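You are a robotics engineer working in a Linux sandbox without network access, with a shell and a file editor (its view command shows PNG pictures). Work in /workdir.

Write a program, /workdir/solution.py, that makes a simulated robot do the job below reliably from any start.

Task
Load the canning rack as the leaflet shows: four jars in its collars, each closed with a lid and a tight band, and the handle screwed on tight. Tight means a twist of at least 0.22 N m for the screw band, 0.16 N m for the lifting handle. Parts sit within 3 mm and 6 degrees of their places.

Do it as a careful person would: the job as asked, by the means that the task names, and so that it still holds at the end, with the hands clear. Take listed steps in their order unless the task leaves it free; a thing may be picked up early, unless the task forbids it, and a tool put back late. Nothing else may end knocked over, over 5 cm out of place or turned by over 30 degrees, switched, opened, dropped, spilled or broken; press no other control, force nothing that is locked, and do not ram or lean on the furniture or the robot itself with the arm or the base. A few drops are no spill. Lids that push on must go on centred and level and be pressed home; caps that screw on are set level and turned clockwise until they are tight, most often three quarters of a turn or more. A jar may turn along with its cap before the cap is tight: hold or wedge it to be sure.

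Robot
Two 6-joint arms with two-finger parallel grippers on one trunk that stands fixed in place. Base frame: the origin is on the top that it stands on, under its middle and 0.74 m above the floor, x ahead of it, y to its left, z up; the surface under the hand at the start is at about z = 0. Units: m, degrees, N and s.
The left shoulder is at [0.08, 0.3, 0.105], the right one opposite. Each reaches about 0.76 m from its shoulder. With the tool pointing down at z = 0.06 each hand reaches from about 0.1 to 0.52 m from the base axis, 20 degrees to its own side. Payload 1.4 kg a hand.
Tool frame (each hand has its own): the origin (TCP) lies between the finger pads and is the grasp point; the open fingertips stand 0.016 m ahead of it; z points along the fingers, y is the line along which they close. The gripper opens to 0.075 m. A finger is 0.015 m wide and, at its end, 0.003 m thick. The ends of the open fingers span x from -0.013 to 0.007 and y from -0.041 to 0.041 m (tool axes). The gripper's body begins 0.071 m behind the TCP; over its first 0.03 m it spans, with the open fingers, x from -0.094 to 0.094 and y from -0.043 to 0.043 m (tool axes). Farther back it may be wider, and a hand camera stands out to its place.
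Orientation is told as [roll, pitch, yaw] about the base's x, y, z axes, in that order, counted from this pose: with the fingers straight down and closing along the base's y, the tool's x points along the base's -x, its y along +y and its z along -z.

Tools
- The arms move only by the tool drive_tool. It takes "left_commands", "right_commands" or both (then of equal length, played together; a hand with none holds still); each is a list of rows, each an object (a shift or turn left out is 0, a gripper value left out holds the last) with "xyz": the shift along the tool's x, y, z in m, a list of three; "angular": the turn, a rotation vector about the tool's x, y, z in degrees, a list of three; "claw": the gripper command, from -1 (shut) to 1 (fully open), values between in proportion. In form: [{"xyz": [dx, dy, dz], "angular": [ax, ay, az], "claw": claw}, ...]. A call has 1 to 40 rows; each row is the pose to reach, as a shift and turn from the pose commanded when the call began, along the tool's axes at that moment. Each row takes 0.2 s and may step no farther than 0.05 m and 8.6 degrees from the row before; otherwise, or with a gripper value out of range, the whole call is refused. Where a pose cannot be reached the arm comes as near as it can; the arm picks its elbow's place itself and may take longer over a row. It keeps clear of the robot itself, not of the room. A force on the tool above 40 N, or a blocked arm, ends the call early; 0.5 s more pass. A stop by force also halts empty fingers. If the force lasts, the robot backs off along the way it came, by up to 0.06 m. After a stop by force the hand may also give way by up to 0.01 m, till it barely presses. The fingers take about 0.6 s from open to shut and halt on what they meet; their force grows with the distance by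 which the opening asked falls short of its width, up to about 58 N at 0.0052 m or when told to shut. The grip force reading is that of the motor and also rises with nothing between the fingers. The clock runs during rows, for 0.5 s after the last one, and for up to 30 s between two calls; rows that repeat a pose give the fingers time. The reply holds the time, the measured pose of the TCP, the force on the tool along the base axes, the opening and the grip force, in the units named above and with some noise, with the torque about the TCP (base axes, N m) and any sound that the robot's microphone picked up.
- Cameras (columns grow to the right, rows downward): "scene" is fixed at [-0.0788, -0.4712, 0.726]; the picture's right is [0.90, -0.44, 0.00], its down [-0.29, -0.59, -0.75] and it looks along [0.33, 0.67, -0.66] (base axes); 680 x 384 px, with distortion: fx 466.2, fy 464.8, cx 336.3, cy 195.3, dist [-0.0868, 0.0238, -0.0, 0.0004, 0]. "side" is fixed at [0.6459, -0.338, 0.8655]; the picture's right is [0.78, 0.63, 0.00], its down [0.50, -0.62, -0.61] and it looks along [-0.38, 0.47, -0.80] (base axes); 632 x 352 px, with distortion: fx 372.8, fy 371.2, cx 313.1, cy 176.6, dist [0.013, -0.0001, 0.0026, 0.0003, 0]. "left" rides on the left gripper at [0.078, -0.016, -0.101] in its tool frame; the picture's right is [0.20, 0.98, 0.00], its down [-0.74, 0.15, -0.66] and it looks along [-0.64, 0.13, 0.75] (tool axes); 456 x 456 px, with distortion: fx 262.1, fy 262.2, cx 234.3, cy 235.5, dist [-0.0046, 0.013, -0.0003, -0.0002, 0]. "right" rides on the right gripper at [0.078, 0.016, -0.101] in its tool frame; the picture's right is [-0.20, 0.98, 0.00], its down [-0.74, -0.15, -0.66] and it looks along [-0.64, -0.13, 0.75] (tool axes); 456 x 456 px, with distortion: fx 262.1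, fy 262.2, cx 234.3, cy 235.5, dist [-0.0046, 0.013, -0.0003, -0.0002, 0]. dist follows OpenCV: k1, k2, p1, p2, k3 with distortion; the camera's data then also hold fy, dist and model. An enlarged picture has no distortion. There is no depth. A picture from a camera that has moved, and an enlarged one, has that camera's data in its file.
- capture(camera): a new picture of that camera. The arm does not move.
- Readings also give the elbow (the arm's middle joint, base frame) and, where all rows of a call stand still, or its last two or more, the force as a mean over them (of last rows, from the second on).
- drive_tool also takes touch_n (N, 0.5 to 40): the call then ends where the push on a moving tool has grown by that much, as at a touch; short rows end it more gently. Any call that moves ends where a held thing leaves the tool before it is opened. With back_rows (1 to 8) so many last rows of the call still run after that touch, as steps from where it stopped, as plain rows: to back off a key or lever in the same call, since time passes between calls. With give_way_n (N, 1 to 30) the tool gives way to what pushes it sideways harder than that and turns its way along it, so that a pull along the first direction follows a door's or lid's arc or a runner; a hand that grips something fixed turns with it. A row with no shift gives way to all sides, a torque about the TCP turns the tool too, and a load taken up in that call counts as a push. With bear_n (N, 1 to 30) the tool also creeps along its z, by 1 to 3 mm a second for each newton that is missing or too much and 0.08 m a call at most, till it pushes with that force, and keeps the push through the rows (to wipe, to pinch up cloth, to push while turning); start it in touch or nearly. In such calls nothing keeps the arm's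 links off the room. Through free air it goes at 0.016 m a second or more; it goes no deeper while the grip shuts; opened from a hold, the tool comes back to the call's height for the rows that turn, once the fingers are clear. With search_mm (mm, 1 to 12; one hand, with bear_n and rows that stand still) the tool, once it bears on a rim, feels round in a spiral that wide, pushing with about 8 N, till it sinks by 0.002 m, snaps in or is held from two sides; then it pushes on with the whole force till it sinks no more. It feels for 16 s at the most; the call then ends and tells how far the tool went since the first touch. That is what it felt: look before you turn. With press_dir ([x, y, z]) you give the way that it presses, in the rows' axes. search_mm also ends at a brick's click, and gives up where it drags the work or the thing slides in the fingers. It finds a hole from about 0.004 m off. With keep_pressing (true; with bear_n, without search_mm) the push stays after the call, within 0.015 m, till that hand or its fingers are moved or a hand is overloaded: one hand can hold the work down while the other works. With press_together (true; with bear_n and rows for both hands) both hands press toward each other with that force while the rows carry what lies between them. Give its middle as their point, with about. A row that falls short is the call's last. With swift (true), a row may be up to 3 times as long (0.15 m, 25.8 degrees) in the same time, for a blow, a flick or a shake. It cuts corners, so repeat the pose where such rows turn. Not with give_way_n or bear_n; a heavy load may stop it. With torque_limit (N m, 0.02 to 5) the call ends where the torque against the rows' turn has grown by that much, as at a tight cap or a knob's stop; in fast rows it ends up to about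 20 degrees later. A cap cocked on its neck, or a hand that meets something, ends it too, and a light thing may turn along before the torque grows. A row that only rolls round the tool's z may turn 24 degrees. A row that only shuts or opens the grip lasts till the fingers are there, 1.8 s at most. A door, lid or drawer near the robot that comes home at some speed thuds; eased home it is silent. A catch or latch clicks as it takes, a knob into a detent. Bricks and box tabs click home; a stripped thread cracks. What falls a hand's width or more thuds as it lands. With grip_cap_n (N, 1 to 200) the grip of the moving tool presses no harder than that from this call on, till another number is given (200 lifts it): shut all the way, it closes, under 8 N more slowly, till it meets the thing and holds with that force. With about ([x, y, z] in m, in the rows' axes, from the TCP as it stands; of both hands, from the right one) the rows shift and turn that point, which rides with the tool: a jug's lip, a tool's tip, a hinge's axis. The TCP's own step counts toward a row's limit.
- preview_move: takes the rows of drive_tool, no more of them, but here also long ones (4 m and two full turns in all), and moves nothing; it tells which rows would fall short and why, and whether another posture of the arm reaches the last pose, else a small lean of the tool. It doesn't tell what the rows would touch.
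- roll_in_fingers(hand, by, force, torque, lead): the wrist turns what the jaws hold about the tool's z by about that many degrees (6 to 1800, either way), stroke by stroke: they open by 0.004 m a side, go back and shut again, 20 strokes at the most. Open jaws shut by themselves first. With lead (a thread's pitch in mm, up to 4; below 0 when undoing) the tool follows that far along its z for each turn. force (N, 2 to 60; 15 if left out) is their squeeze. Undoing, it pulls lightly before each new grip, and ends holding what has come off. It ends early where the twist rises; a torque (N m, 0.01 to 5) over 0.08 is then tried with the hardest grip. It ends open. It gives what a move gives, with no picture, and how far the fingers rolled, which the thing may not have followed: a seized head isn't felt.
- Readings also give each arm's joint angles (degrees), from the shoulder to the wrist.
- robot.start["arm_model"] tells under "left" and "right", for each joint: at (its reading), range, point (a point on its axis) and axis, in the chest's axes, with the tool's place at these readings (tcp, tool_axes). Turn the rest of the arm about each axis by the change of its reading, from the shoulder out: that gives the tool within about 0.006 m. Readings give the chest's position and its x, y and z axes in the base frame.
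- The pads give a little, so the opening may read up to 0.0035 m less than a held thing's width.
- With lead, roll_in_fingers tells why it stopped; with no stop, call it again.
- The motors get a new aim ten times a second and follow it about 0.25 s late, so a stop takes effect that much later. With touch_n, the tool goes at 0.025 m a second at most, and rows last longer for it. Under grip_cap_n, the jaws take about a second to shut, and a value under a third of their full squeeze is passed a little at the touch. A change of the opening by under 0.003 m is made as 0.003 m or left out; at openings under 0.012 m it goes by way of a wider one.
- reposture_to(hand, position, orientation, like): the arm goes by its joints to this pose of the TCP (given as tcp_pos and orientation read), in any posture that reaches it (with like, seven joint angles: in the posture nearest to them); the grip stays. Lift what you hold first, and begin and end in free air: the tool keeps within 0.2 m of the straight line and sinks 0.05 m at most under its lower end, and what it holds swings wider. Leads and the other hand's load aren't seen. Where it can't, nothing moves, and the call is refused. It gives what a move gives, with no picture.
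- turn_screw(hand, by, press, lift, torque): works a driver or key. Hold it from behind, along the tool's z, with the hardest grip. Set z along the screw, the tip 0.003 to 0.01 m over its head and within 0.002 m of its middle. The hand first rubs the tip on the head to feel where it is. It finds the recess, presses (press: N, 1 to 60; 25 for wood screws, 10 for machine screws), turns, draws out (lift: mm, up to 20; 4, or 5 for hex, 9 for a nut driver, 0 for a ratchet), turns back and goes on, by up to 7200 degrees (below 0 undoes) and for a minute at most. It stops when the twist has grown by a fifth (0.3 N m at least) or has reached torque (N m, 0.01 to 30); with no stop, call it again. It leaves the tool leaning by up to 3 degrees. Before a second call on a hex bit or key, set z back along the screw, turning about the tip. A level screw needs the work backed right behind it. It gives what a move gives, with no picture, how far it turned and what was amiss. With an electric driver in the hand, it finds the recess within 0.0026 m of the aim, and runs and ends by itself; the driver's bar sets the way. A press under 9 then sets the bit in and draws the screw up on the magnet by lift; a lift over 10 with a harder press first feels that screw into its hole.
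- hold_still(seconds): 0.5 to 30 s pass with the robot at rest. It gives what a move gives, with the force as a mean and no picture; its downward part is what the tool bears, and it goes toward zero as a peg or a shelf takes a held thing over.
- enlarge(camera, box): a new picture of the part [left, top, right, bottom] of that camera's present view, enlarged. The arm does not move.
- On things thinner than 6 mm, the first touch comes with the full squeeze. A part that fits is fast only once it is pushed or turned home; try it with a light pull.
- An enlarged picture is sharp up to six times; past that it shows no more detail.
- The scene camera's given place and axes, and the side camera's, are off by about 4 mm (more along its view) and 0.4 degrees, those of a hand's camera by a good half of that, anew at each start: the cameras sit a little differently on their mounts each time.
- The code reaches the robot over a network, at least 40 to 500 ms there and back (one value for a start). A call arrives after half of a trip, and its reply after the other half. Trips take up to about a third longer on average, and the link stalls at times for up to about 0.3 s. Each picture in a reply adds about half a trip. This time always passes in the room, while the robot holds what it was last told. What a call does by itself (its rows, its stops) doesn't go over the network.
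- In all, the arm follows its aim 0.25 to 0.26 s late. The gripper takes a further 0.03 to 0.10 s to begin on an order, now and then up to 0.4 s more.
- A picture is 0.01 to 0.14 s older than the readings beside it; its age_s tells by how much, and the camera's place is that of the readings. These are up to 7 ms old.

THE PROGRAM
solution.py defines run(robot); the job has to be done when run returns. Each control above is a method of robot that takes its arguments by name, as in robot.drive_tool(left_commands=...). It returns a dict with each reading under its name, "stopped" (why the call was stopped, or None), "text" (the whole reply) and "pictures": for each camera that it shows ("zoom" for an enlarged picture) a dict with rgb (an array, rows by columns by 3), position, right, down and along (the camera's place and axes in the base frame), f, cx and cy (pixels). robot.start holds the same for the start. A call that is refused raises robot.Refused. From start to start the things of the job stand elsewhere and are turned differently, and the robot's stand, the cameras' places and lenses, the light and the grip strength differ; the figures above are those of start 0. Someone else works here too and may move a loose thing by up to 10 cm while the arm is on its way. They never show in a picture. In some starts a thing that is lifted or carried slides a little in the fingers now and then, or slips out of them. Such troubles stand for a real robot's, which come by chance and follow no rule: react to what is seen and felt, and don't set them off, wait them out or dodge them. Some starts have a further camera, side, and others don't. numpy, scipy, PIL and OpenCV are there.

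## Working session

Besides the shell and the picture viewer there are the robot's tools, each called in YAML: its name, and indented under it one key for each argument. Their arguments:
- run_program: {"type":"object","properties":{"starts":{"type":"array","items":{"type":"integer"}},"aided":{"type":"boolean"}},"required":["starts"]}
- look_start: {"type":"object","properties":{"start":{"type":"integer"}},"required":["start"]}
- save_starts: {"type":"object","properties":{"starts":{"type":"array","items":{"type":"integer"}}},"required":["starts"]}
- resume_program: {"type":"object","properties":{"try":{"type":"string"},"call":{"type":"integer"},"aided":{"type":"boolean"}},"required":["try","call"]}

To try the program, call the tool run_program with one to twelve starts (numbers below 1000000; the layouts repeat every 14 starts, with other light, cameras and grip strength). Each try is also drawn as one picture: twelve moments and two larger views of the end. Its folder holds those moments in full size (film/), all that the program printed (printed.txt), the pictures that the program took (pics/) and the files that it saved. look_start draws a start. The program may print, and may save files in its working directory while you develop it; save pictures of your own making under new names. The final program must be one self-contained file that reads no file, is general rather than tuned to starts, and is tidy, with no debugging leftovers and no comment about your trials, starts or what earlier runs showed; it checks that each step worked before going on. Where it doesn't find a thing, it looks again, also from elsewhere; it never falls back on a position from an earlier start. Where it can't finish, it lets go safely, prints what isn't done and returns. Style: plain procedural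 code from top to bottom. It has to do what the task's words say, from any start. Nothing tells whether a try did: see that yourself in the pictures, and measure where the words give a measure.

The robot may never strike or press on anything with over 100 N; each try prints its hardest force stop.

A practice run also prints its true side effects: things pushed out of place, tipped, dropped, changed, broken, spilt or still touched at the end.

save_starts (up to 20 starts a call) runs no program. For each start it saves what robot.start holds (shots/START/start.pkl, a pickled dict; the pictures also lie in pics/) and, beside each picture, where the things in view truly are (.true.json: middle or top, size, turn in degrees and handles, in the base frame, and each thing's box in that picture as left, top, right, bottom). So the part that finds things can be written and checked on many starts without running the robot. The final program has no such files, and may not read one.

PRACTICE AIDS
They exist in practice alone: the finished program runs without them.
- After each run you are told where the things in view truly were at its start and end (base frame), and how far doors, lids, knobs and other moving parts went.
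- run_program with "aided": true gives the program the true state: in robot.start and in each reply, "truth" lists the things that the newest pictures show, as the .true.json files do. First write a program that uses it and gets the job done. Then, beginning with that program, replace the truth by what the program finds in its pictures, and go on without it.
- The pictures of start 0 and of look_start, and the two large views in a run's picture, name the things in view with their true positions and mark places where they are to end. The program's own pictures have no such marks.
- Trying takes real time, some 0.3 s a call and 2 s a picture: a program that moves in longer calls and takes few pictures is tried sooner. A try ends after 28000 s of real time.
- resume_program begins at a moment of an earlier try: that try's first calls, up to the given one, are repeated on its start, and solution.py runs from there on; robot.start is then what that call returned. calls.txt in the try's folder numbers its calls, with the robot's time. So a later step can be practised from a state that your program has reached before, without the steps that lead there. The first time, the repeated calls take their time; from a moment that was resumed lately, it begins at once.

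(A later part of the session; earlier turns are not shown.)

run_program:
  starts: [65,66,67,68,69,70,71,72,73,74,75,76]

```text
start 65: the program ran to its end; ended at 1463 s after 708 calls; force stops 0; side effects: none; picture: runs/050_start65/film.png
truly, at the start (base frame, m): canning rack middle [0.289, 0.293, 0.012], turned 96.0 degrees; currant jelly jar middle [0.064, 0.44, 0.032], turned 97.0 degrees; sealing lid middle [0.225, 0.556, 0.026], turned -109.0 degrees; currant jelly jar middle [0.362, 0.475, 0.032], turned -163.0 degrees; sealing lid middle [0.198, 0.476, 0.026], turned -109.0 degrees; currant jelly jar middle [0.251, 0.144, 0.032], turned 96.0 degrees; sealing lid middle [0.263, 0.057, 0.026], turned -96.0 degrees; currant jelly jar middle [0.44, 0.177, 0.032], turned 59.0 degrees; sealing lid middle [0.254, -0.027, 0.026], turned -96.0 degrees; lifting handle middle [0.427, 0.272, 0.012], turned -162.0 degrees; screw band middle [0.362, 0.711, 0.007], turned 137.0 degrees; screw band middle [0.372, 0.582, 0.007], turned 122.0 degrees; screw band middle [0.385, -0.018, 0.007], turned 129.0 degrees; screw band middle [0.138, 0.205, 0.007], turned 33.0 degrees; enamel canning pot middle [0.585, -0.25, 0.083], turned -90.0 degrees; canning leaflet middle [0.629, 0.292, 0.133], turned -89.0 degrees
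truly, at the end (base frame, m): canning rack middle [0.29, 0.288, 0.012], turned 95.0 degrees; currant jelly jar middle [0.34, 0.246, 0.036], turned 153.0 degrees; sealing lid middle [0.34, 0.245, 0.067], turned -7.0 degrees; currant jelly jar middle [0.332, 0.337, 0.036], turned -10.0 degrees; sealing lid middle [0.332, 0.337, 0.067], turned 20.0 degrees; currant jelly jar middle [0.241, 0.33, 0.036], turned -48.0 degrees; sealing lid middle [0.242, 0.329, 0.067], turned 130.0 degrees; currant jelly jar middle [0.248, 0.238, 0.036], turned -26.0 degrees; sealing lid middle [0.248, 0.237, 0.067], turned 107.0 degrees; lifting handle middle [0.29, 0.288, 0.067], turned 42.0 degrees; screw band middle [0.248, 0.238, 0.064], turned 130.0 degrees; screw band middle [0.241, 0.33, 0.064], turned -121.0 degrees; screw band middle [0.34, 0.246, 0.064], turned -11.0 degrees; screw band middle [0.332, 0.337, 0.064], turned 125.0 degrees; lid stand middle [0.212, 0.516, 0.012], turned -109.0 degrees; lid stand middle [0.259, 0.015, 0.012], turned -96.0 degrees
The rack is loaded: four jars with lids and tight bands, and the handle is tight.

start 66: the program ran to its end; ended at 733 s after 381 calls; force stops 0; side effects: none; picture: runs/050_start66/film.png
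truly, at the start (base frame, m): canning rack middle [0.246, -0.21, 0.012], turned -154.0 degrees; currant jelly jar middle [0.448, -0.111, 0.032], turned -121.0 degrees; sealing lid middle [0.323, 0.091, 0.026], turned -112.0 degrees; currant jelly jar middle [0.167, 0.043, 0.032], turned 127.0 degrees; currant jelly jar middle [0.308, -0.469, 0.032], turned 15.0 degrees; sealing lid middle [0.294, -0.571, 0.026], turned -95.0 degrees; currant jelly jar middle [0.205, -0.776, 0.032], turned 83.0 degrees; sealing lid middle [0.286, -0.654, 0.026], turned -95.0 degrees; lifting handle middle [0.283, -0.756, 0.012], turned -111.0 degrees; screw band middle [0.076, -0.121, 0.007], turned -116.0 degrees; screw band middle [0.433, -0.312, 0.007], turned -27.0 degrees; screw band middle [0.131, -0.555, 0.007], turned 111.0 degrees; screw band middle [0.521, -0.59, 0.007], turned 15.0 degrees; handle stand middle [0.44, -0.465, 0.011], turned -90.0 degrees; stoneware crock middle [0.585, 0.2, 0.076], turned -90.0 degrees; canning leaflet middle [0.639, -0.295, 0.133], turned -90.0 degrees
truly, at the end (base frame, m): 
A lid slipped from the fingers.
Trying again, as no lid can be gripped without knocking something.
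Trying again, as no lid can be gripped without knocking something.
Not finished, as no lid can be gripped without knocking something. Still to be fitted: lid, band, band, band, band, handle.

start 67: the program ran to its end; ended at 1491 s after 767 calls; force stops 0; side effects: none; picture: runs/050_start67/film.png
truly, at the start (base frame, m): canning rack middle [0.281, 0.201, 0.012], turned -80.0 degrees; currant jelly jar middle [0.302, 0.391, 0.032], turned -7.0 degrees; sealing lid middle [0.278, 0.575, 0.026], turned -88.0 degrees; currant jelly jar middle [0.51, 0.457, 0.032], turned 10.0 degrees; sealing lid middle [0.282, 0.491, 0.026], turned -88.0 degrees; currant jelly jar middle [0.438, -0.075, 0.032], turned -77.0 degrees; sealing lid middle [0.259, 0.04, 0.026], turned -78.0 degrees; currant jelly jar middle [0.455, 0.152, 0.032], turned 17.0 degrees; sealing lid middle [0.277, -0.042, 0.026], turned -78.0 degrees; lifting handle middle [0.427, 0.366, 0.012], turned 107.0 degrees; screw band middle [0.4, 0.516, 0.007], turned 71.0 degrees; screw band middle [0.126, 0.438, 0.007], turned 164.0 degrees; screw band middle [0.094, 0.05, 0.007], turned 121.0 degrees; screw band middle [0.313, -0.236, 0.007], turned 160.0 degrees; enamel canning pot middle [0.585, -0.3, 0.083], turned -90.0 degrees; canning leaflet middle [0.629, 0.135, 0.133], turned -95.0 degrees
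truly, at the end (base frame, m): canning rack middle [0.28, 0.196, 0.012], turned -81.0 degrees; currant jelly jar middle [0.319, 0.248, 0.036], turned 121.0 degrees; sealing lid middle [0.319, 0.247, 0.067], turned 8.0 degrees; currant jelly jar middle [0.227, 0.234, 0.036], turned 151.0 degrees; sealing lid middle [0.227, 0.234, 0.067], turned -1.0 degrees; currant jelly jar middle [0.332, 0.158, 0.036], turned -119.0 degrees; sealing lid middle [0.241, 0.144, 0.067], turned 78.0 degrees; currant jelly jar middle [0.242, 0.143, 0.036], turned -155.0 degrees; sealing lid middle [0.332, 0.158, 0.067], turned 151.0 degrees; lifting handle middle [0.28, 0.196, 0.067], turned -50.0 degrees; screw band middle [0.332, 0.158, 0.064], turned 112.0 degrees; screw band middle [0.319, 0.248, 0.064], turned -161.0 degrees; screw band middle [0.242, 0.143, 0.064], turned 15.0 degrees; screw band middle [0.227, 0.234, 0.064], turned -51.0 degrees; lid stand middle [0.28, 0.533, 0.012], turned -88.0 degrees; enamel canning pot middle [0.585, -0.3, 0.083], turned -90.0 degrees
The rack is loaded: four jars with lids and tight bands, and the handle is tight.

start 68: the program ran to its end; ended at 1311 s after 775 calls; force stops 0; side effects: none; picture: runs/050_start68/film.png
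truly, at the start (base frame, m): canning rack middle [0.166, 0.121, 0.012], turned -164.0 degrees; currant jelly jar middle [0.475, 0.425, 0.032], turned 6.0 degrees; sealing lid middle [0.209, 0.377, 0.026], turned -75.0 degrees; currant jelly jar middle [0.336, 0.058, 0.032], turned 158.0 degrees; sealing lid middle [0.23, 0.296, 0.026], turned -75.0 degrees; currant jelly jar middle [0.308, -0.054, 0.032], turned -125.0 degrees; sealing lid middle [0.284, -0.186, 0.026], turned -85.0 degrees; currant jelly jar middle [0.118, -0.077, 0.032], turned -108.0 degrees; sealing lid middle [0.291, -0.27, 0.026], turned -85.0 degrees; lifting handle middle [0.396, -0.3, 0.012], turned -19.0 degrees; screw band middle [0.447, 0.254, 0.007], turned 0.0 degrees; screw band middle [0.335, 0.319, 0.007], turned -93.0 degrees; screw band middle [0.42, 0.096, 0.007], turned -102.0 degrees; screw band middle [0.201, -0.17, 0.007], turned 169.0 degrees; lid stand middle [0.287, -0.228, 0.012], turned -85.0 degrees; lid stand middle [0.219, 0.337, 0.012], turned -75.0 degrees
truly, at the end (base frame, m): canning rack middle [0.163, 0.12, 0.012], turned -165.0 degrees; currant jelly jar middle [0.131, 0.064, 0.036], turned -163.0 degrees; sealing lid middle [0.194, 0.177, 0.067], turned -32.0 degrees; currant jelly jar middle [0.22, 0.088, 0.036], turned -52.0 degrees; sealing lid middle [0.106, 0.152, 0.067], turned -115.0 degrees; currant jelly jar middle [0.106, 0.152, 0.036], turned -176.0 degrees; sealing lid middle [0.22, 0.088, 0.067], turned -148.0 degrees; currant jelly jar middle [0.194, 0.177, 0.036], turned -28.0 degrees; sealing lid middle [0.131, 0.064, 0.067], turned 77.0 degrees; lifting handle middle [0.163, 0.12, 0.067], turned -120.0 degrees; screw band middle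 [0.106, 0.152, 0.064], turned 133.0 degrees; screw band middle [0.194, 0.177, 0.064], turned -87.0 degrees; screw band middle [0.22, 0.088, 0.064], turned 34.0 degrees; screw band middle [0.131, 0.064, 0.064], turned -160.0 degrees; lid stand middle [0.219, 0.337, 0.012], turned -75.0 degrees; lid stand middle [0.287, -0.228, 0.012], turned -85.0 degrees
The rack is loaded: four jars with lids and tight bands, and the handle is tight.

start 69: the program ran to its end; ended at 1298 s after 706 calls; force stops 0; side effects: none; picture: runs/050_start69/film.png
truly, at the start (base frame, m): canning rack middle [0.286, 0.028, 0.012], turned -83.0 degrees; currant jelly jar middle [0.399, 0.19, 0.032], turned 34.0 degrees; sealing lid middle [0.32, 0.37, 0.026], turned -61.0 degrees; currant jelly jar middle [0.333, -0.175, 0.032], turned -171.0 degrees; sealing lid middle [0.36, 0.296, 0.026], turned -61.0 degrees; currant jelly jar middle [0.31, -0.47, 0.032], turned 0.0 degrees; sealing lid middle [0.253, -0.304, 0.026], turned -90.0 degrees; currant jelly jar middle [0.437, 0.07, 0.032], turned 55.0 degrees; sealing lid middle [0.253, -0.388, 0.026], turned -90.0 degrees; lifting handle middle [0.343, -0.305, 0.013], turned -106.0 degrees; screw band middle [0.517, 0.264, 0.007], turned -177.0 degrees; screw band middle [0.138, 0.141, 0.007], turned 13.0 degrees; screw band middle [0.099, -0.13, 0.007], turned 6.0 degrees; screw band middle [0.452, -0.055, 0.007], turned -61.0 degrees; lid stand middle [0.34, 0.333, 0.012], turned -61.0 degrees; handle stand middle [0.44, -0.165, 0.011], turned -90.0 degrees
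truly, at the end (base frame, m): canning rack middle [0.287, 0.024, 0.012], turned -83.0 degrees; currant jelly jar middle [0.236, 0.064, 0.036], turned 180.0 degrees; sealing lid middle [0.236, 0.064, 0.067], turned 19.0 degrees; currant jelly jar middle [0.248, -0.027, 0.036], turned 31.0 degrees; sealing lid middle [0.327, 0.074, 0.067], turned 80.0 degrees; currant jelly jar middle [0.339, -0.016, 0.036], turned 144.0 degrees; sealing lid middle [0.339, -0.016, 0.067], turned 39.0 degrees; currant jelly jar middle [0.327, 0.074, 0.036], turned -73.0 degrees; sealing lid middle [0.247, -0.027, 0.067], turned 158.0 degrees; lifting handle middle [0.287, 0.024, 0.067], turned -125.0 degrees; screw band middle [0.327, 0.074, 0.064], turned 169.0 degrees; screw band middle [0.236, 0.064, 0.064], turned 155.0 degrees; screw band middle [0.248, -0.027, 0.064], turned 77.0 degrees; screw band middle [0.339, -0.016, 0.064], turned -141.0 degrees; lid stand middle [0.253, -0.346, 0.012], turned -90.0 degrees; lid stand middle [0.34, 0.333, 0.012], turned -61.0 degrees
The rack is loaded: four jars with lids and tight bands, and the handle is tight.

start 70: the program ran to its end; ended at 1338 s after 740 calls; force stops 0; side effects: none; picture: runs/050_start70/film.png
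truly, at the start (base frame, m): canning rack middle [0.3, 0.2, 0.012], turned -90.0 degrees; currant jelly jar middle [0.072, 0.461, 0.032], turned -176.0 degrees; sealing lid middle [0.221, 0.529, 0.026], turned -92.0 degrees; currant jelly jar middle [0.366, 0.544, 0.032], turned 24.0 degrees; sealing lid middle [0.218, 0.445, 0.026], turned -92.0 degrees; currant jelly jar middle [0.303, 0.015, 0.032], turned -83.0 degrees; sealing lid middle [0.28, -0.097, 0.026], turned -90.0 degrees; currant jelly jar middle [0.383, -0.093, 0.032], turned -93.0 degrees; sealing lid middle [0.28, -0.181, 0.026], turned -90.0 degrees; lifting handle middle [0.474, 0.146, 0.012], turned 7.0 degrees; screw band middle [0.435, 0.324, 0.007], turned 177.0 degrees; screw band middle [0.171, 0.342, 0.007], turned 177.0 degrees; screw band middle [0.103, 0.089, 0.007], turned 105.0 degrees; screw band middle [0.538, -0.026, 0.007], turned 17.0 degrees; enamel canning pot middle [0.585, -0.3, 0.083], turned -90.0 degrees; canning leaflet middle [0.62, 0.317, 0.133], turned -84.0 degrees
truly, at the end (base frame, m): canning rack middle [0.3, 0.195, 0.012], turned -91.0 degrees; currant jelly jar middle [0.347, 0.239, 0.036], turned -123.0 degrees; sealing lid middle [0.345, 0.148, 0.067], turned 12.0 degrees; currant jelly jar middle [0.344, 0.149, 0.036], turned 80.0 degrees; sealing lid middle [0.346, 0.239, 0.067], turned 20.0 degrees; currant jelly jar middle [0.252, 0.149, 0.036], turned 99.0 degrees; sealing lid middle [0.255, 0.242, 0.067], turned -137.0 degrees; currant jelly jar middle [0.255, 0.241, 0.036], turned -36.0 degrees; sealing lid middle [0.252, 0.149, 0.067], turned 112.0 degrees; lifting handle middle [0.3, 0.195, 0.067], turned -126.0 degrees; screw band middle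 [0.252, 0.149, 0.064], turned 110.0 degrees; screw band middle [0.347, 0.239, 0.064], turned 166.0 degrees; screw band middle [0.255, 0.241, 0.064], turned -147.0 degrees; screw band middle [0.344, 0.149, 0.064], turned -179.0 degrees; lid stand middle [0.22, 0.487, 0.012], turned -92.0 degrees; lid stand middle [0.28, -0.139, 0.012], turned -90.0 degrees
The rack is loaded: four jars with lids and tight bands, and the handle is tight.

start 71: the program ran to its end; ended at 1304 s after 727 calls; force stops 0; side effects: none; picture: runs/050_start71/film.png
truly, at the start (base frame, m): canning rack middle [0.297, 0.204, 0.012], turned -90.0 degrees; currant jelly jar middle [0.152, 0.36, 0.032], turned -1.0 degrees; sealing lid middle [0.134, 0.548, 0.026], turned -56.0 degrees; currant jelly jar middle [0.39, 0.492, 0.032], turned 164.0 degrees; sealing lid middle [0.181, 0.478, 0.026], turned -56.0 degrees; currant jelly jar middle [0.146, -0.17, 0.032], turned -65.0 degrees; sealing lid middle [0.353, 0.002, 0.026], turned -92.0 degrees; currant jelly jar middle [0.122, 0.14, 0.032], turned -29.0 degrees; sealing lid middle [0.35, -0.082, 0.026], turned -92.0 degrees; lifting handle middle [0.42, -0.265, 0.012], turned -64.0 degrees; screw band middle [0.399, 0.36, 0.007], turned -80.0 degrees; screw band middle [0.47, 0.179, 0.007], turned -17.0 degrees; screw band middle [0.181, 0.009, 0.007], turned 22.0 degrees; screw band middle [0.367, -0.195, 0.007], turned -83.0 degrees; enamel canning pot middle [0.589, -0.309, 0.083], turned -89.0 degrees; canning leaflet middle [0.637, 0.185, 0.133], turned -90.0 degrees
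truly, at the end (base frame, m): canning rack middle [0.297, 0.2, 0.012], turned -91.0 degrees; currant jelly jar middle [0.345, 0.244, 0.036], turned 97.0 degrees; sealing lid middle [0.25, 0.153, 0.067], turned -4.0 degrees; currant jelly jar middle [0.342, 0.152, 0.036], turned -133.0 degrees; sealing lid middle [0.345, 0.243, 0.067], turned 33.0 degrees; currant jelly jar middle [0.25, 0.154, 0.036], turned -89.0 degrees; sealing lid middle [0.252, 0.245, 0.067], turned 60.0 degrees; currant jelly jar middle [0.252, 0.246, 0.036], turned -162.0 degrees; sealing lid middle [0.342, 0.152, 0.067], turned 120.0 degrees; lifting handle middle [0.297, 0.2, 0.067], turned 10.0 degrees; screw band middle [0.25, 0.154, 0.064], turned -124.0 degrees; screw band middle [0.252, 0.246, 0.064], turned 139.0 degrees; screw band middle [0.342, 0.152, 0.064], turned 151.0 degrees; screw band middle [0.345, 0.244, 0.064], turned -12.0 degrees; lid stand middle [0.158, 0.513, 0.012], turned -56.0 degrees; lid stand middle [0.352, -0.04, 0.012], turned -92.0 degrees
The rack is loaded: four jars with lids and tight bands, and the handle is tight.

start 72: the program ran to its end; ended at 1291 s after 715 calls; force stops 0; side effects: none; picture: runs/050_start72/film.png
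truly, at the start (base frame, m): canning rack middle [0.191, -0.145, 0.012], turned -167.0 degrees; currant jelly jar middle [0.104, 0.011, 0.032], turned -24.0 degrees; sealing lid middle [0.25, 0.094, 0.026], turned -88.0 degrees; currant jelly jar middle [0.361, 0.169, 0.032], turned 163.0 degrees; sealing lid middle [0.252, 0.01, 0.026], turned -88.0 degrees; currant jelly jar middle [0.339, -0.217, 0.032], turned 105.0 degrees; sealing lid middle [0.281, -0.464, 0.026], turned -79.0 degrees; currant jelly jar middle [0.132, -0.449, 0.032], turned 130.0 degrees; sealing lid middle [0.298, -0.547, 0.026], turned -79.0 degrees; lifting handle middle [0.337, -0.157, 0.012], turned -110.0 degrees; screw band middle [0.442, -0.103, 0.007], turned -102.0 degrees; screw band middle [0.452, 0.056, 0.007], turned -34.0 degrees; screw band middle [0.345, -0.348, 0.007], turned 8.0 degrees; screw band middle [0.461, -0.503, 0.007], turned 36.0 degrees; handle stand middle [0.44, -0.365, 0.011], turned -90.0 degrees; stoneware crock middle [0.585, 0.3, 0.076], turned -90.0 degrees
truly, at the end (base frame, m): canning rack middle [0.192, -0.145, 0.012], turned -168.0 degrees; currant jelly jar middle [0.139, -0.11, 0.036], turned -84.0 degrees; sealing lid middle [0.23, -0.091, 0.067], turned -23.0 degrees; currant jelly jar middle [0.229, -0.091, 0.036], turned -170.0 degrees; sealing lid middle [0.139, -0.11, 0.067], turned 77.0 degrees; currant jelly jar middle [0.156, -0.199, 0.036], turned -176.0 degrees; sealing lid middle [0.247, -0.181, 0.067], turned 159.0 degrees; currant jelly jar middle [0.247, -0.181, 0.036], turned -13.0 degrees; sealing lid middle [0.155, -0.199, 0.067], turned 76.0 degrees; lifting handle middle [0.192, -0.145, 0.067], turned -98.0 degrees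; screw band middle [0.229, -0.091, 0.064], turned -104.0 degrees; screw band middle [0.139, -0.11, 0.064], turned -56.0 degrees; screw band middle [0.247, -0.181, 0.064], turned 121.0 degrees; screw band middle [0.156, -0.199, 0.064], turned -17.0 degrees; lid stand middle [0.289, -0.505, 0.012], turned -79.0 degrees; lid stand middle [0.251, 0.052, 0.012], turned -88.0 degrees
The rack is loaded: four jars with lids and tight bands, and the handle is tight.

start 73: the program ran to its end; ended at 3675 s after 2433 calls; force stops 0; side effects: none; picture: runs/050_start73/film.png
truly, at the start (base frame, m): canning rack middle [0.252, 0.244, 0.012], turned -99.0 degrees; currant jelly jar middle [0.379, 0.49, 0.032], turned 96.0 degrees; sealing lid middle [0.298, 0.616, 0.026], turned -100.0 degrees; currant jelly jar middle [0.433, 0.371, 0.032], turned 42.0 degrees; sealing lid middle [0.284, 0.534, 0.026], turned -100.0 degrees; currant jelly jar middle [0.251, 0.07, 0.032], turned -21.0 degrees; sealing lid middle [0.289, -0.037, 0.026], turned -102.0 degrees; currant jelly jar middle [0.416, -0.001, 0.032], turned 117.0 degrees; sealing lid middle [0.272, -0.119, 0.026], turned -102.0 degrees; lifting handle middle [0.471, 0.271, 0.012], turned 113.0 degrees; screw band middle [0.47, 0.543, 0.007], turned -98.0 degrees; screw band middle [0.266, 0.442, 0.007], turned -2.0 degrees; screw band middle [0.145, 0.022, 0.007], turned -173.0 degrees; screw band middle [0.35, -0.217, 0.007], turned -132.0 degrees; lid stand middle [0.291, 0.575, 0.012], turned -100.0 degrees; enamel canning pot middle [0.585, -0.25, 0.083], turned -90.0 degrees
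truly, at the end (base frame, m): canning rack middle [0.251, 0.242, 0.012], turned -101.0 degrees; currant jelly jar middle [0.197, 0.205, 0.036], turned 127.0 degrees; sealing lid middle [0.197, 0.206, 0.067], turned -75.0 degrees; currant jelly jar middle [0.215, 0.296, 0.036], turned 153.0 degrees; sealing lid middle [0.215, 0.295, 0.067], turned 6.0 degrees; currant jelly jar middle [0.305, 0.28, 0.036], turned -177.0 degrees; sealing lid middle [0.305, 0.279, 0.067], turned 28.0 degrees; currant jelly jar middle [0.289, 0.188, 0.036], turned 44.0 degrees; sealing lid middle [0.288, 0.188, 0.067], turned -6.0 degrees; lifting handle middle [0.251, 0.242, 0.067], turned -21.0 degrees; screw band middle [0.305, 0.28, 0.064], turned -118.0 degrees; screw band middle [0.197, 0.205, 0.064], turned 2.0 degrees; screw band middle [0.289, 0.188, 0.064], turned -52.0 degrees; screw band middle [0.215, 0.296, 0.064], turned -113.0 degrees; lid stand middle [0.291, 0.575, 0.012], turned -100.0 degrees; lid stand middle [0.29, -0.076, 0.012], turned -98.0 degrees
A handle slipped from the fingers.
Trying again, as the handle was not found.
Trying again, as the handle was not found.
Trying again, as the handle was not found.
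Trying again, as the handle was not found.
The rack is loaded: four jars with lids and tight bands, and the handle is tight.

start 74: the program ran to its end; ended at 522 s after 264 calls; force stops 0; side effects: none; picture: runs/050_start74/film.png
truly, at the start (base frame, m): canning rack middle [0.328, 0.231, 0.012], turned -4.0 degrees; currant jelly jar middle [0.124, 0.168, 0.032], turned 58.0 degrees; sealing lid middle [0.3, 0.453, 0.026], turned -98.0 degrees; currant jelly jar middle [0.183, 0.374, 0.032], turned 57.0 degrees; sealing lid middle [0.288, 0.37, 0.026], turned -98.0 degrees; currant jelly jar middle [0.083, -0.061, 0.032], turned 176.0 degrees; sealing lid middle [0.273, -0.08, 0.026], turned -115.0 degrees; currant jelly jar middle [0.398, -0.165, 0.032], turned 87.0 degrees; sealing lid middle [0.238, -0.157, 0.026], turned -115.0 degrees; lifting handle middle [0.146, -0.182, 0.012], turned 178.0 degrees; screw band middle [0.07, 0.466, 0.007], turned -37.0 degrees; screw band middle [0.421, 0.467, 0.007], turned 97.0 degrees; screw band middle [0.207, 0.044, 0.007], turned -105.0 degrees; screw band middle [0.55, -0.085, 0.007], turned 163.0 degrees; lid stand middle [0.294, 0.412, 0.012], turned -98.0 degrees; enamel canning pot middle [0.585, -0.3, 0.083], turned -90.0 degrees
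truly, at the end (base frame, m): canning rack middle [0.328, 0.231, 0.012], turned -4.0 degrees; currant jelly jar middle [0.278, 0.187, 0.036], turned 82.0 degrees; sealing lid middle [0.3, 0.453, 0.026], turned -98.0 degrees; currant jelly jar middle [0.147, 0.33, 0.032], turned 61.0 degrees; sealing lid middle [0.288, 0.37, 0.026], turned -98.0 degrees; currant jelly jar middle [0.37, 0.183, 0.036], turned 83.0 degrees; sealing lid middle [0.273, -0.08, 0.026], turned -115.0 degrees; currant jelly jar middle [0.377, 0.275, 0.036], turned 63.0 degrees; sealing lid middle [0.238, -0.157, 0.026], turned -115.0 degrees; lifting handle middle [0.146, -0.182, 0.012], turned 178.0 degrees; screw band middle [0.07, 0.466, 0.007], turned -37.0 degrees; screw band middle [0.421, 0.467, 0.007], turned 97.0 degrees; screw band middle [0.207, 0.044, 0.007], turned -105.0 degrees; screw band middle [0.55, -0.085, 0.007], turned 163.0 degrees; lid stand middle [0.294, 0.412, 0.012], turned -98.0 degrees; lid stand middle [0.256, -0.119, 0.012], turned -115.0 degrees
Trying again, as no jar can be gripped without knocking something.
Trying again, as no jar can be gripped without knocking something.
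Not finished, as no jar can be gripped without knocking something. Still to be fitted: jar, lid, lid, lid, lid, band, band, band, band, handle.

start 75: the program ran to its end; ended at 1662 s after 846 calls; force stops 0; side effects: none; picture: runs/050_start75/film.png
truly, at the start (base frame, m): canning rack middle [0.175, -0.079, 0.012], turned 25.0 degrees; currant jelly jar middle [0.062, 0.083, 0.032], turned -6.0 degrees; sealing lid middle [0.165, 0.169, 0.026], turned -105.0 degrees; currant jelly jar middle [0.357, 0.127, 0.032], turned 105.0 degrees; sealing lid middle [0.143, 0.088, 0.026], turned -105.0 degrees; currant jelly jar middle [0.238, -0.282, 0.032], turned 121.0 degrees; sealing lid middle [0.275, -0.368, 0.026], turned -90.0 degrees; currant jelly jar middle [0.341, -0.156, 0.032], turned 92.0 degrees; sealing lid middle [0.275, -0.452, 0.026], turned -90.0 degrees; lifting handle middle [0.388, -0.289, 0.017], turned 32.0 degrees; screw band middle [0.467, 0.02, 0.007], turned -21.0 degrees; screw band middle [0.431, 0.214, 0.007], turned -93.0 degrees; screw band middle [0.362, -0.478, 0.007], turned 34.0 degrees; screw band middle [0.139, -0.419, 0.007], turned -26.0 degrees; handle stand middle [0.378, -0.251, 0.011], turned -104.0 degrees; lid stand middle [0.275, -0.41, 0.012], turned -90.0 degrees
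truly, at the end (base frame, m): canning rack middle [0.178, -0.081, 0.012], turned 24.0 degrees; currant jelly jar middle [0.156, -0.141, 0.036], turned 116.0 degrees; sealing lid middle [0.203, -0.02, 0.067], turned 28.0 degrees; currant jelly jar middle [0.203, -0.02, 0.036], turned -109.0 degrees; sealing lid middle [0.117, -0.059, 0.067], turned 47.0 degrees; currant jelly jar middle [0.24, -0.105, 0.036], turned -25.0 degrees; sealing lid middle [0.155, -0.141, 0.067], turned 151.0 degrees; currant jelly jar middle [0.117, -0.058, 0.036], turned -127.0 degrees; sealing lid middle [0.24, -0.105, 0.067], turned 165.0 degrees; lifting handle middle [0.178, -0.081, 0.067], turned -26.0 degrees; screw band middle [0.117, -0.058, 0.064], turned 114.0 degrees; screw band middle [0.203, -0.02, 0.064], turned 34.0 degrees; screw band middle [0.156, -0.141, 0.064], turned -55.0 degrees; screw band middle [0.24, -0.105, 0.064], turned 108.0 degrees; lid stand middle [0.275, -0.41, 0.012], turned -90.0 degrees; lid stand middle [0.154, 0.128, 0.012], turned -105.0 degrees
The rack is loaded: four jars with lids and tight bands, and the handle is tight.

start 76: the program ran to its end; ended at 1586 s after 752 calls; force stops 0; side effects: none; picture: runs/050_start76/film.png
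truly, at the start (base frame, m): canning rack middle [0.347, 0.112, 0.012], turned -89.0 degrees; currant jelly jar middle [0.203, 0.251, 0.032], turned 93.0 degrees; sealing lid middle [0.247, 0.426, 0.026], turned -80.0 degrees; currant jelly jar middle [0.122, 0.082, 0.032], turned 41.0 degrees; sealing lid middle [0.261, 0.343, 0.026], turned -80.0 degrees; currant jelly jar middle [0.139, -0.058, 0.032], turned -115.0 degrees; sealing lid middle [0.278, -0.165, 0.026], turned -102.0 degrees; currant jelly jar middle [0.215, 0.038, 0.032], turned -93.0 degrees; sealing lid middle [0.261, -0.247, 0.026], turned -102.0 degrees; lifting handle middle [0.457, -0.243, 0.012], turned -3.0 degrees; screw band middle [0.16, 0.548, 0.007], turned -120.0 degrees; screw band middle [0.352, 0.347, 0.007], turned 60.0 degrees; screw band middle [0.403, -0.163, 0.007], turned -52.0 degrees; screw band middle [0.065, -0.166, 0.007], turned 0.0 degrees; lid stand middle [0.27, -0.206, 0.012], turned -102.0 degrees; handle stand middle [0.44, -0.065, 0.011], turned -90.0 degrees
truly, at the end (base frame, m): canning rack middle [0.346, 0.108, 0.012], turned -91.0 degrees; currant jelly jar middle [0.301, 0.154, 0.036], turned -119.0 degrees; sealing lid middle [0.393, 0.152, 0.067], turned -13.0 degrees; currant jelly jar middle [0.393, 0.152, 0.036], turned -148.0 degrees; sealing lid middle [0.391, 0.06, 0.067], turned -56.0 degrees; currant jelly jar middle [0.392, 0.06, 0.036], turned -1.0 degrees; sealing lid middle [0.301, 0.155, 0.067], turned -42.0 degrees; currant jelly jar middle [0.3, 0.061, 0.036], turned 42.0 degrees; sealing lid middle [0.299, 0.061, 0.067], turned -54.0 degrees; lifting handle middle [0.346, 0.108, 0.067], turned -34.0 degrees; screw band middle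 [0.301, 0.154, 0.064], turned 176.0 degrees; screw band middle [0.392, 0.06, 0.064], turned -10.0 degrees; screw band middle [0.3, 0.061, 0.064], turned -58.0 degrees; screw band middle [0.393, 0.152, 0.064], turned 17.0 degrees; lid stand middle [0.254, 0.384, 0.012], turned -80.0 degrees; lid stand middle [0.27, -0.206, 0.012], turned -102.0 degrees
The rack is loaded: four jars with lids and tight bands, and the handle is tight.
```

View /workdir/runs/050_start74/film.png

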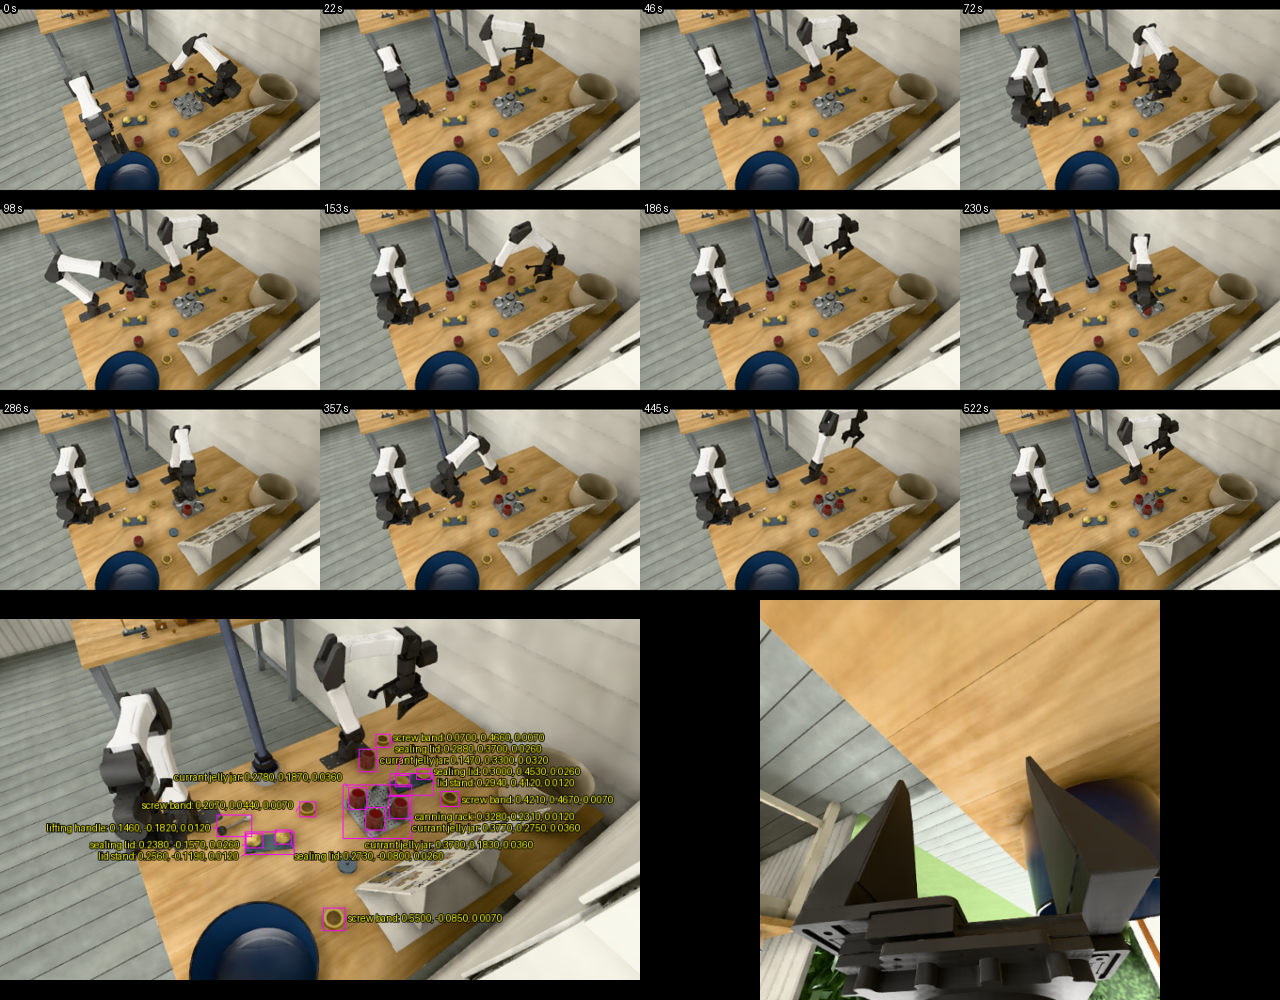

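View /workdir/runs/050_start66/film.png

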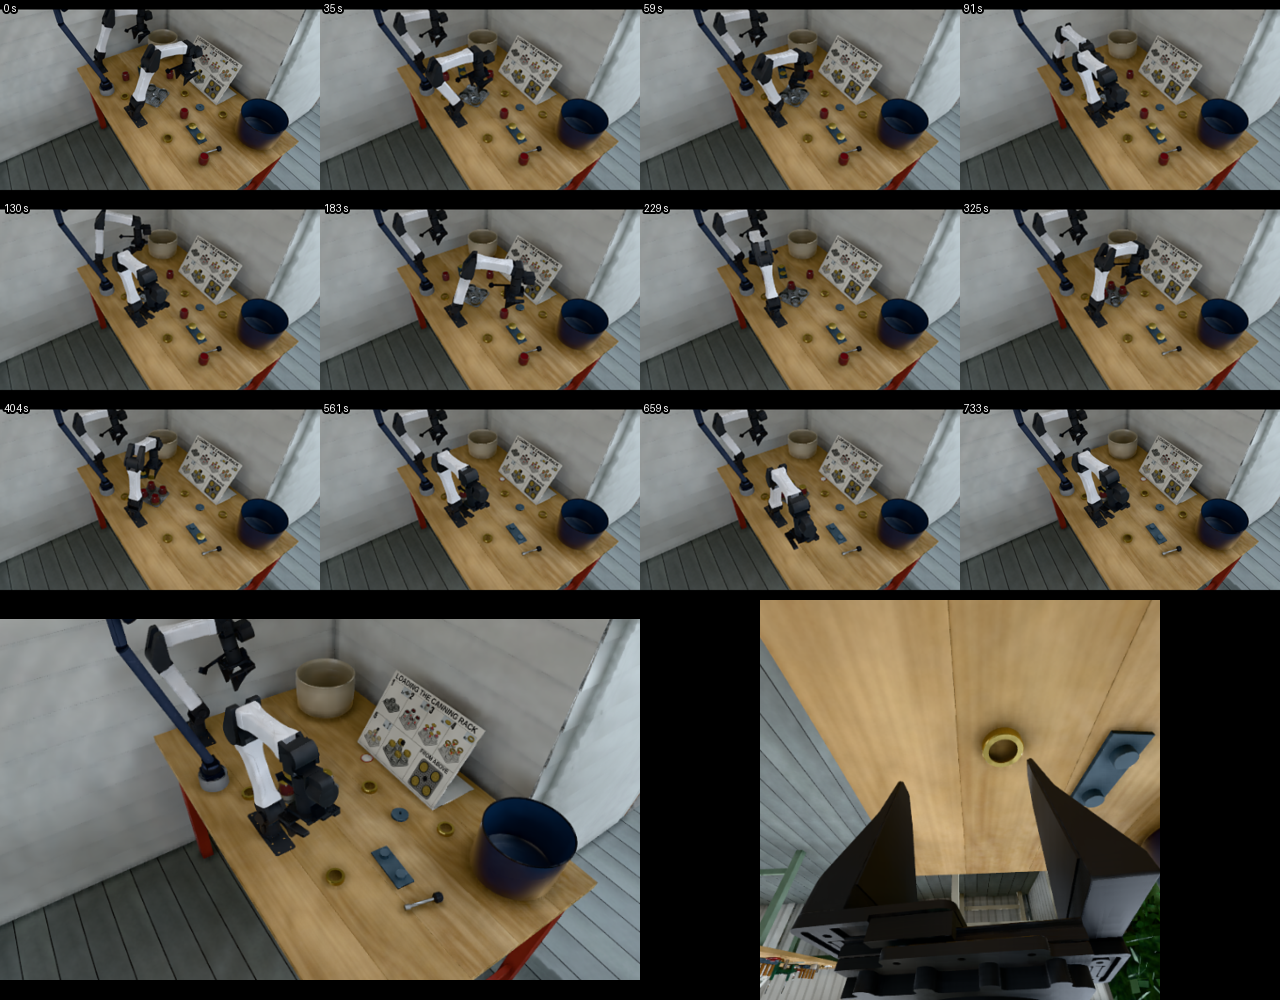

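```bash
cd /workdir && wc -l src/*.py && cat dev.py && cat exp.py && ls runs/050_start74 && tail -30 runs/050_start74/calls.txt | cut -c1-220
```

```text
    96 src/p0_head.py
   108 src/p1_kin.py
   461 src/p2_vision.py
   151 src/p3_motion.py
   331 src/p4_map.py
    97 src/p5_calib.py
   154 src/p6_survey.py
   408 src/p7_carry.py
   106 src/p7b_pass.py
   271 src/p8_screw.py
    72 src/p9_run.py
  2255 total


# ================================================================ DEV ONLY
import pickle, time, os, traceback
np.set_printoptions(suppress=True,linewidth=250,precision=1)
_LOG=open('log.txt','a'); _ALL=open('all.txt','a'); D_ARMS={}
D={'calls':0,'truth':[],'T':None,'t':0,'depth':0,'n':0}
NAMES={'jar':'currant jelly jar','fallen jar':'currant jelly jar','lid':'sealing lid','band':'screw band','handle':'lifting handle','rack':'canning rack','upturned jar':'currant jelly jar','upturned lid':'sealing lid','upturned band':'screw band'}
def log(*a):
    print(f"[{D['calls']:4d} {D['t']:6.1f}]"+'  '*D['depth'],*a,file=_LOG,flush=True)
def mm(p): return np.round(np.asarray(p,float)*1000,1)
class Spy:
    def __init__(s,robot): s.r=robot; s.start=robot.start; s.Refused=robot.Refused
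    def __getattr__(s,n):
        f=getattr(s.r,n)
        def g(**k):
            D['calls']+=1
            if D['t']>D.get('limit',3000): raise KeyboardInterrupt('too long')
            r=f(**k)
            if r.get('truth') and n in('capture','enlarge'): D['truth']=r['truth']
            if 'time_s' in r: D['t']=r['time_s']
            if r.get('stopped') and not ('touch_n' in k and 'changed by as much' in r['stopped']): log('   STOP',{a:b for a,b in k.items() if 'commands' not in a and a!='press_dir'},r['stopped'][:150])
            if n=='drive_tool':
                for h in HANDS:
                    if h+'_commands' in k:
                        p=tcp_pose({**D_ARMS[h],'reply':r}) if h in D_ARMS else read_pose(r,h)
                        D.setdefault('mz',[]).append(r[h+'_moment'][2]); D['mz']=D['mz'][-9:]
                        head=r['text'].split('time_s')[0].replace('\n',' ')
                        print(f"[{D['calls']:4d} {D['t']:6.1f}]",h[0],len(k[h+'_commands']),mm(k[h+'_commands'][-1].get('xyz',[0,0,0])),'->',mm(p[0]),r[h+'_orientation'],'F',r[h+'_contact_force'],'M',r[h+'_moment'],'w',r[h+'_gripper_width'],{a:b for a,b in k.items() if 'commands' not in a and a!='press_dir'},head[:400],file=_ALL,flush=True)
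            snd=[(a,b) for a,b in r.items() if 'sound' in a and b]
            if snd: log('   SOUND',snd)
            return r
        return g
def tnear(kind,p):
    c=[t for t in D['truth'] if t['name']==NAMES[kind]]
    if not c or D['T'] is None: return None
    for t in c: t['c']=D['T'][0]+D['T'][1]@np.array(t['centre'])
    return min(c,key=lambda t:np.linalg.norm(t['c']-p))
def centre_of(part):
    k=part['kind']; return part['place']+part['axis']*(LENGTH.get(k) or HEIGHT.get(k,0))/2
def desc(part):
    if part is None: return 'None'
    part={**part,'kind':{'knob':'handle','socket':'handle'}.get(part['kind'],part['kind'])}
    c=centre_of(part); t=tnear(part['kind'],c) if part['kind'] in NAMES else None
    s=f"{part['kind']}@{mm(part['place'])} sc {part.get('score',0):.2f}"
    if part['axis'][2]<0.9999: s+=f" ax {np.round(part['axis'],3).tolist()}"
    if part['kind']=='stud':
        t=tnear('rack',c); return s+(f" err {mm(c-t['c'])[:2]}" if t else '')
    if t: s+=f" err {mm(c-t['c'])} tilt {t['tilt']} yaw {t['yaw']}"
    return s
def pdesc(arm,pose):
    return f"{arm['hand'][0]} {mm(pose[0])} q {np.round(np.degrees(joints_for(arm,pose)))} lean {np.degrees(np.arccos(np.clip(-pose[1][2,2],-1,1))):.0f}"
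def status(arm,tag=''):
    log(tag,pdesc(arm,tcp_pose(arm)),'F',reading(arm,'contact_force'),'M',reading(arm,'moment'),'w',reading(arm,'gripper_width'),'g',reading(arm,'grasp_force'))
def keep(name,view,**kw):
    os.makedirs('views',exist_ok=True); D['n']+=1
    v={k:x for k,x in view.items() if k not in('edges','mask')}; v['rgb']=v['rgb'].astype(np.uint8); v.update(kw); v['truth']=D['truth']; v['T']=D['T']
    pickle.dump(v,open(f"views/{D['calls']:04d}_{name}.pkl",'wb'))
def checkpoint(world):
    w={k:v for k,v in world.items() if k not in('arms','views')}; w['views']=[]
    w['arms']={h:{k:v for k,v in a.items() if k!='robot'} for h,a in world['arms'].items()}
    for k in('to_tall','to_low'): w[k]=w[k].astype(np.float32)
    os.makedirs('ckpt',exist_ok=True); pickle.dump((w,dict(D)),open(f"ckpt/{D['calls']}.pkl",'wb')); log('CKPT',D['calls'],world['load'])
def restore(robot,f):
    w,d=pickle.load(open(f,'rb')); D.update(d); D['depth']=0
    for a in w['arms'].values(): a['robot']=robot
    D_ARMS.update(w['arms']); w.setdefault('lost',set()); w.setdefault('searches',0)
    return w
def wrap_fn(name,before=None,after=None):
    if name not in globals(): return
    f=globals()[name]
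    def g(*a,**k):
        if before: before(*a,**k)
        D['depth']+=1; t0=time.process_time()
        try: r=f(*a,**k)
        finally: D['depth']-=1
        D['cpu']=time.process_time()-t0
        if after: after(r,*a,**k)
        return r
    globals()[name]=g
def after_cal(r,world):
    rk=world['rack']; log('calibrated',r,mm(rk[0]),np.degrees(np.arctan2(rk[1][1,0],rk[1][0,0])))
    t=[t for t in D['truth'] if t['name']==NAMES['rack']]
    if t and r:
        t=t[0]; R=turn(UP*wrap(4*(np.arctan2(rk[1][1,0],rk[1][0,0])-np.radians(t['yaw'])))/4)
        R=np.eye(3) if np.abs(R[1,0])<0.012 else R
        D['T']=(rk[0]-R@at_height(t['centre'],0),R); log('frame',mm(D['T'][0]),np.degrees(R[1,0]))
def after_bear(r,world):
    for p in sorted(world['parts'],key=lambda p:p['kind']): log('  part',p['kind'],mm(p['place']),round(p['merit'],2))
wrap_fn('make_arms',None,lambda r,*a:D_ARMS.update(r))
wrap_fn('calibrate',None,after_cal)
wrap_fn('fit_errors',None,lambda r,s,k,*t:log('fit',list(s),mm(r[1][0]),round(r[2],2),[mm(e[8:14]).tolist() for e in r[0].values()] if len(s)==2 else ''))
wrap_fn('feel_bench',None,lambda r,w,a:log('feel_bench',a['hand'],r and mm(tip_height(true_pose(a['hand'],a['errors'],r),OPENING))))
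wrap_fn('get_bearings',None,after_bear)
wrap_fn('next_errand',lambda w,*a:checkpoint(w),lambda r,*a:log('errand',r[0]['kind'],mm(r[0]['place']),pdesc(r[1],r[2]),'slot',r[3],f"cpu {D['cpu']:.1f}"))
wrap_fn('pick_up',None,lambda r,w,arm,*a:status(arm,f'pick_up {r}'))
wrap_fn('put_in_slot',None,lambda r,w,arm,*a:log('put_in_slot',r))
wrap_fn('stand_up',lambda w,j:(checkpoint(w),log('stand_up',desc(j))))
wrap_fn('centre_lid',lambda w,l,s:log('centre_lid',mm(l['place']-s)),lambda r,*a:status(r,'centred'))
def before_follow(arm,corners,stride=0.04,*a,**k):
    if arm['held'] and stride==0.03 and 'W' in D_ARMS:
        rk=D_ARMS['W']['rack']; log('carry',[np.round((forward(arm['hand'],q)[0]-rk[0])@rk[1]*1000)[:2].tolist() for q in [joints_now(arm)]+list(corners)])
wrap_fn('follow',before_follow)
wrap_fn('go_to',lambda w,*a:D_ARMS.update(W=w))
wrap_fn('set_aside',lambda *a:log('set_aside'))
wrap_fn('let_slip',lambda w,arm:status(arm,'let_slip'))
wrap_fn('find_rack_again',lambda *a:log('find_rack_again'),lambda r,w,a:log('rack',mm(w['rack'][0])))
wrap_fn('track_rack',None,lambda r,w,v:log('track_rack',mm(w['rack'][0]),(lambda t:mm(w['rack'][0]-t['c'])[:2] if t else '')(tnear('rack',w['rack'][0]))))
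wrap_fn('track_stud',None,lambda r,w,v:(log('track_stud',r,mm(w['rack'][0]),(lambda t:mm(w['rack'][0]-t['c'])[:2] if t else '')(tnear('rack',w['rack'][0]))),keep('stud',v,rack=w['rack'])))
wrap_fn('sits_on_stud',None,lambda r,*a:log('sits_on_stud',r,[(t['centre'],t['tilt']) for t in D['truth'] if 'lifting' in t['name'] or 'rack' in t['name']]))
wrap_fn('sits_in_slot',None,lambda r,*a:log('sits',r))
wrap_fn('measure_held',lambda arm:log('held',mm(arm['held']['place'])),lambda r,arm:log('held',mm(arm['held']['place'])))
wrap_fn('lower',lambda arm,pose,*c:log('lower to',pdesc(arm,pose)),lambda r,arm,*a:status(arm,f'left {r*1000:.1f}'))
wrap_fn('settle',None,lambda r,arm,*a,**k:r>0.0012 and log('settle left',mm(r)))
wrap_fn('screw_band',lambda w,*a:checkpoint(w))
wrap_fn('turner_for',None,lambda r,*a:log('turner',r[0]['hand'],np.degrees(r[1:])))
wrap_fn('turn_about',None,lambda r,arm,*a,**k:status(arm,'turned'))
wrap_fn('wedge_and_turn',lambda *a:D.update(mz=[]),lambda r,arm,*a:status(arm,f'wedge {r} {D["mz"][2:6]}'))
wrap_fn('feel_home',None,lambda r,arm,*a:(status(arm,f'feel_home {r*1000:.1f}'),log(arm['reply']['text'][:400].replace('\n',' | ')) if D.get('text') else 0))
wrap_fn('mount_handle',lambda w:checkpoint(w))
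wrap_fn('shaft_grip',None,lambda r,w,arm,h:log('shaft_grip',round(r[0],2),pdesc(arm,r[1]) if r[1] else None))
wrap_fn('meeting',None,lambda r,w,g,t:log('meeting',r and (pdesc(g,r[0]),pdesc(t,r[1])),f"cpu {D['cpu']:.1f}"))
wrap_fn('hand_over',None,lambda r,w,g,t:(status(t,f'hand_over {r}'),checkpoint(w)))
wrap_fn('put_on_stud',None,lambda r,w,a,*x:status(a,f'put_on_stud {r}'))
wrap_fn('screw_down',None,lambda r,a,*x:log('screwed down'))
_step=take_next_step
def take_next_step(world):
    try: _step(world)
    except Exception: log(traceback.format_exc()[-600:]); raise
wrap_fn('loose_parts',lambda w,k,c:any(p['kind'].endswith(k) for p in w['parts']) or log('SEARCH',k))
def after_fit(r,view,part,*a,**k):
    if view['lens'][0,0]>290: log('fit',desc(r),'moved',mm(r['place']-part['place'])); keep('fit',view,guess=part,part=r)
wrap_fn('fit_part',None,after_fit)
wrap_fn('note_parts',None,lambda r,w,v:keep('note',v,parts=[dict(p) for p in w['parts']]) if D.get('notes') else None)
_run=run
def run(robot):
    try: main(Spy(robot))
    except (Exception,KeyboardInterrupt) as e:
        log(traceback.format_exc()[-1500:]); print('EXC',repr(e))
    log('END')
def main(robot):
    _run(robot)
calls.txt
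film
film.png
pics
printed.txt
solution.py
235 464.9 s drive_tool
236 465.2 s capture
237 469.0 s drive_tool
238 469.3 s capture
239 472.1 s drive_tool
240 473.5 s drive_tool
241 473.8 s capture
242 477.1 s drive_tool
243 477.4 s capture
244 480.9 s drive_tool
245 481.2 s capture
246 485.1 s drive_tool
247 485.4 s capture
248 490.2 s drive_tool
249 490.6 s capture
250 494.6 s drive_tool
251 494.9 s capture
252 498.8 s drive_tool
253 499.1 s capture
254 502.6 s drive_tool
255 502.9 s capture
256 506.9 s drive_tool
257 507.2 s capture
258 511.6 s drive_tool
259 511.9 s capture
260 515.2 s drive_tool
261 515.5 s capture
262 518.4 s drive_tool
263 518.7 s capture
264 522.3 s drive_tool
```

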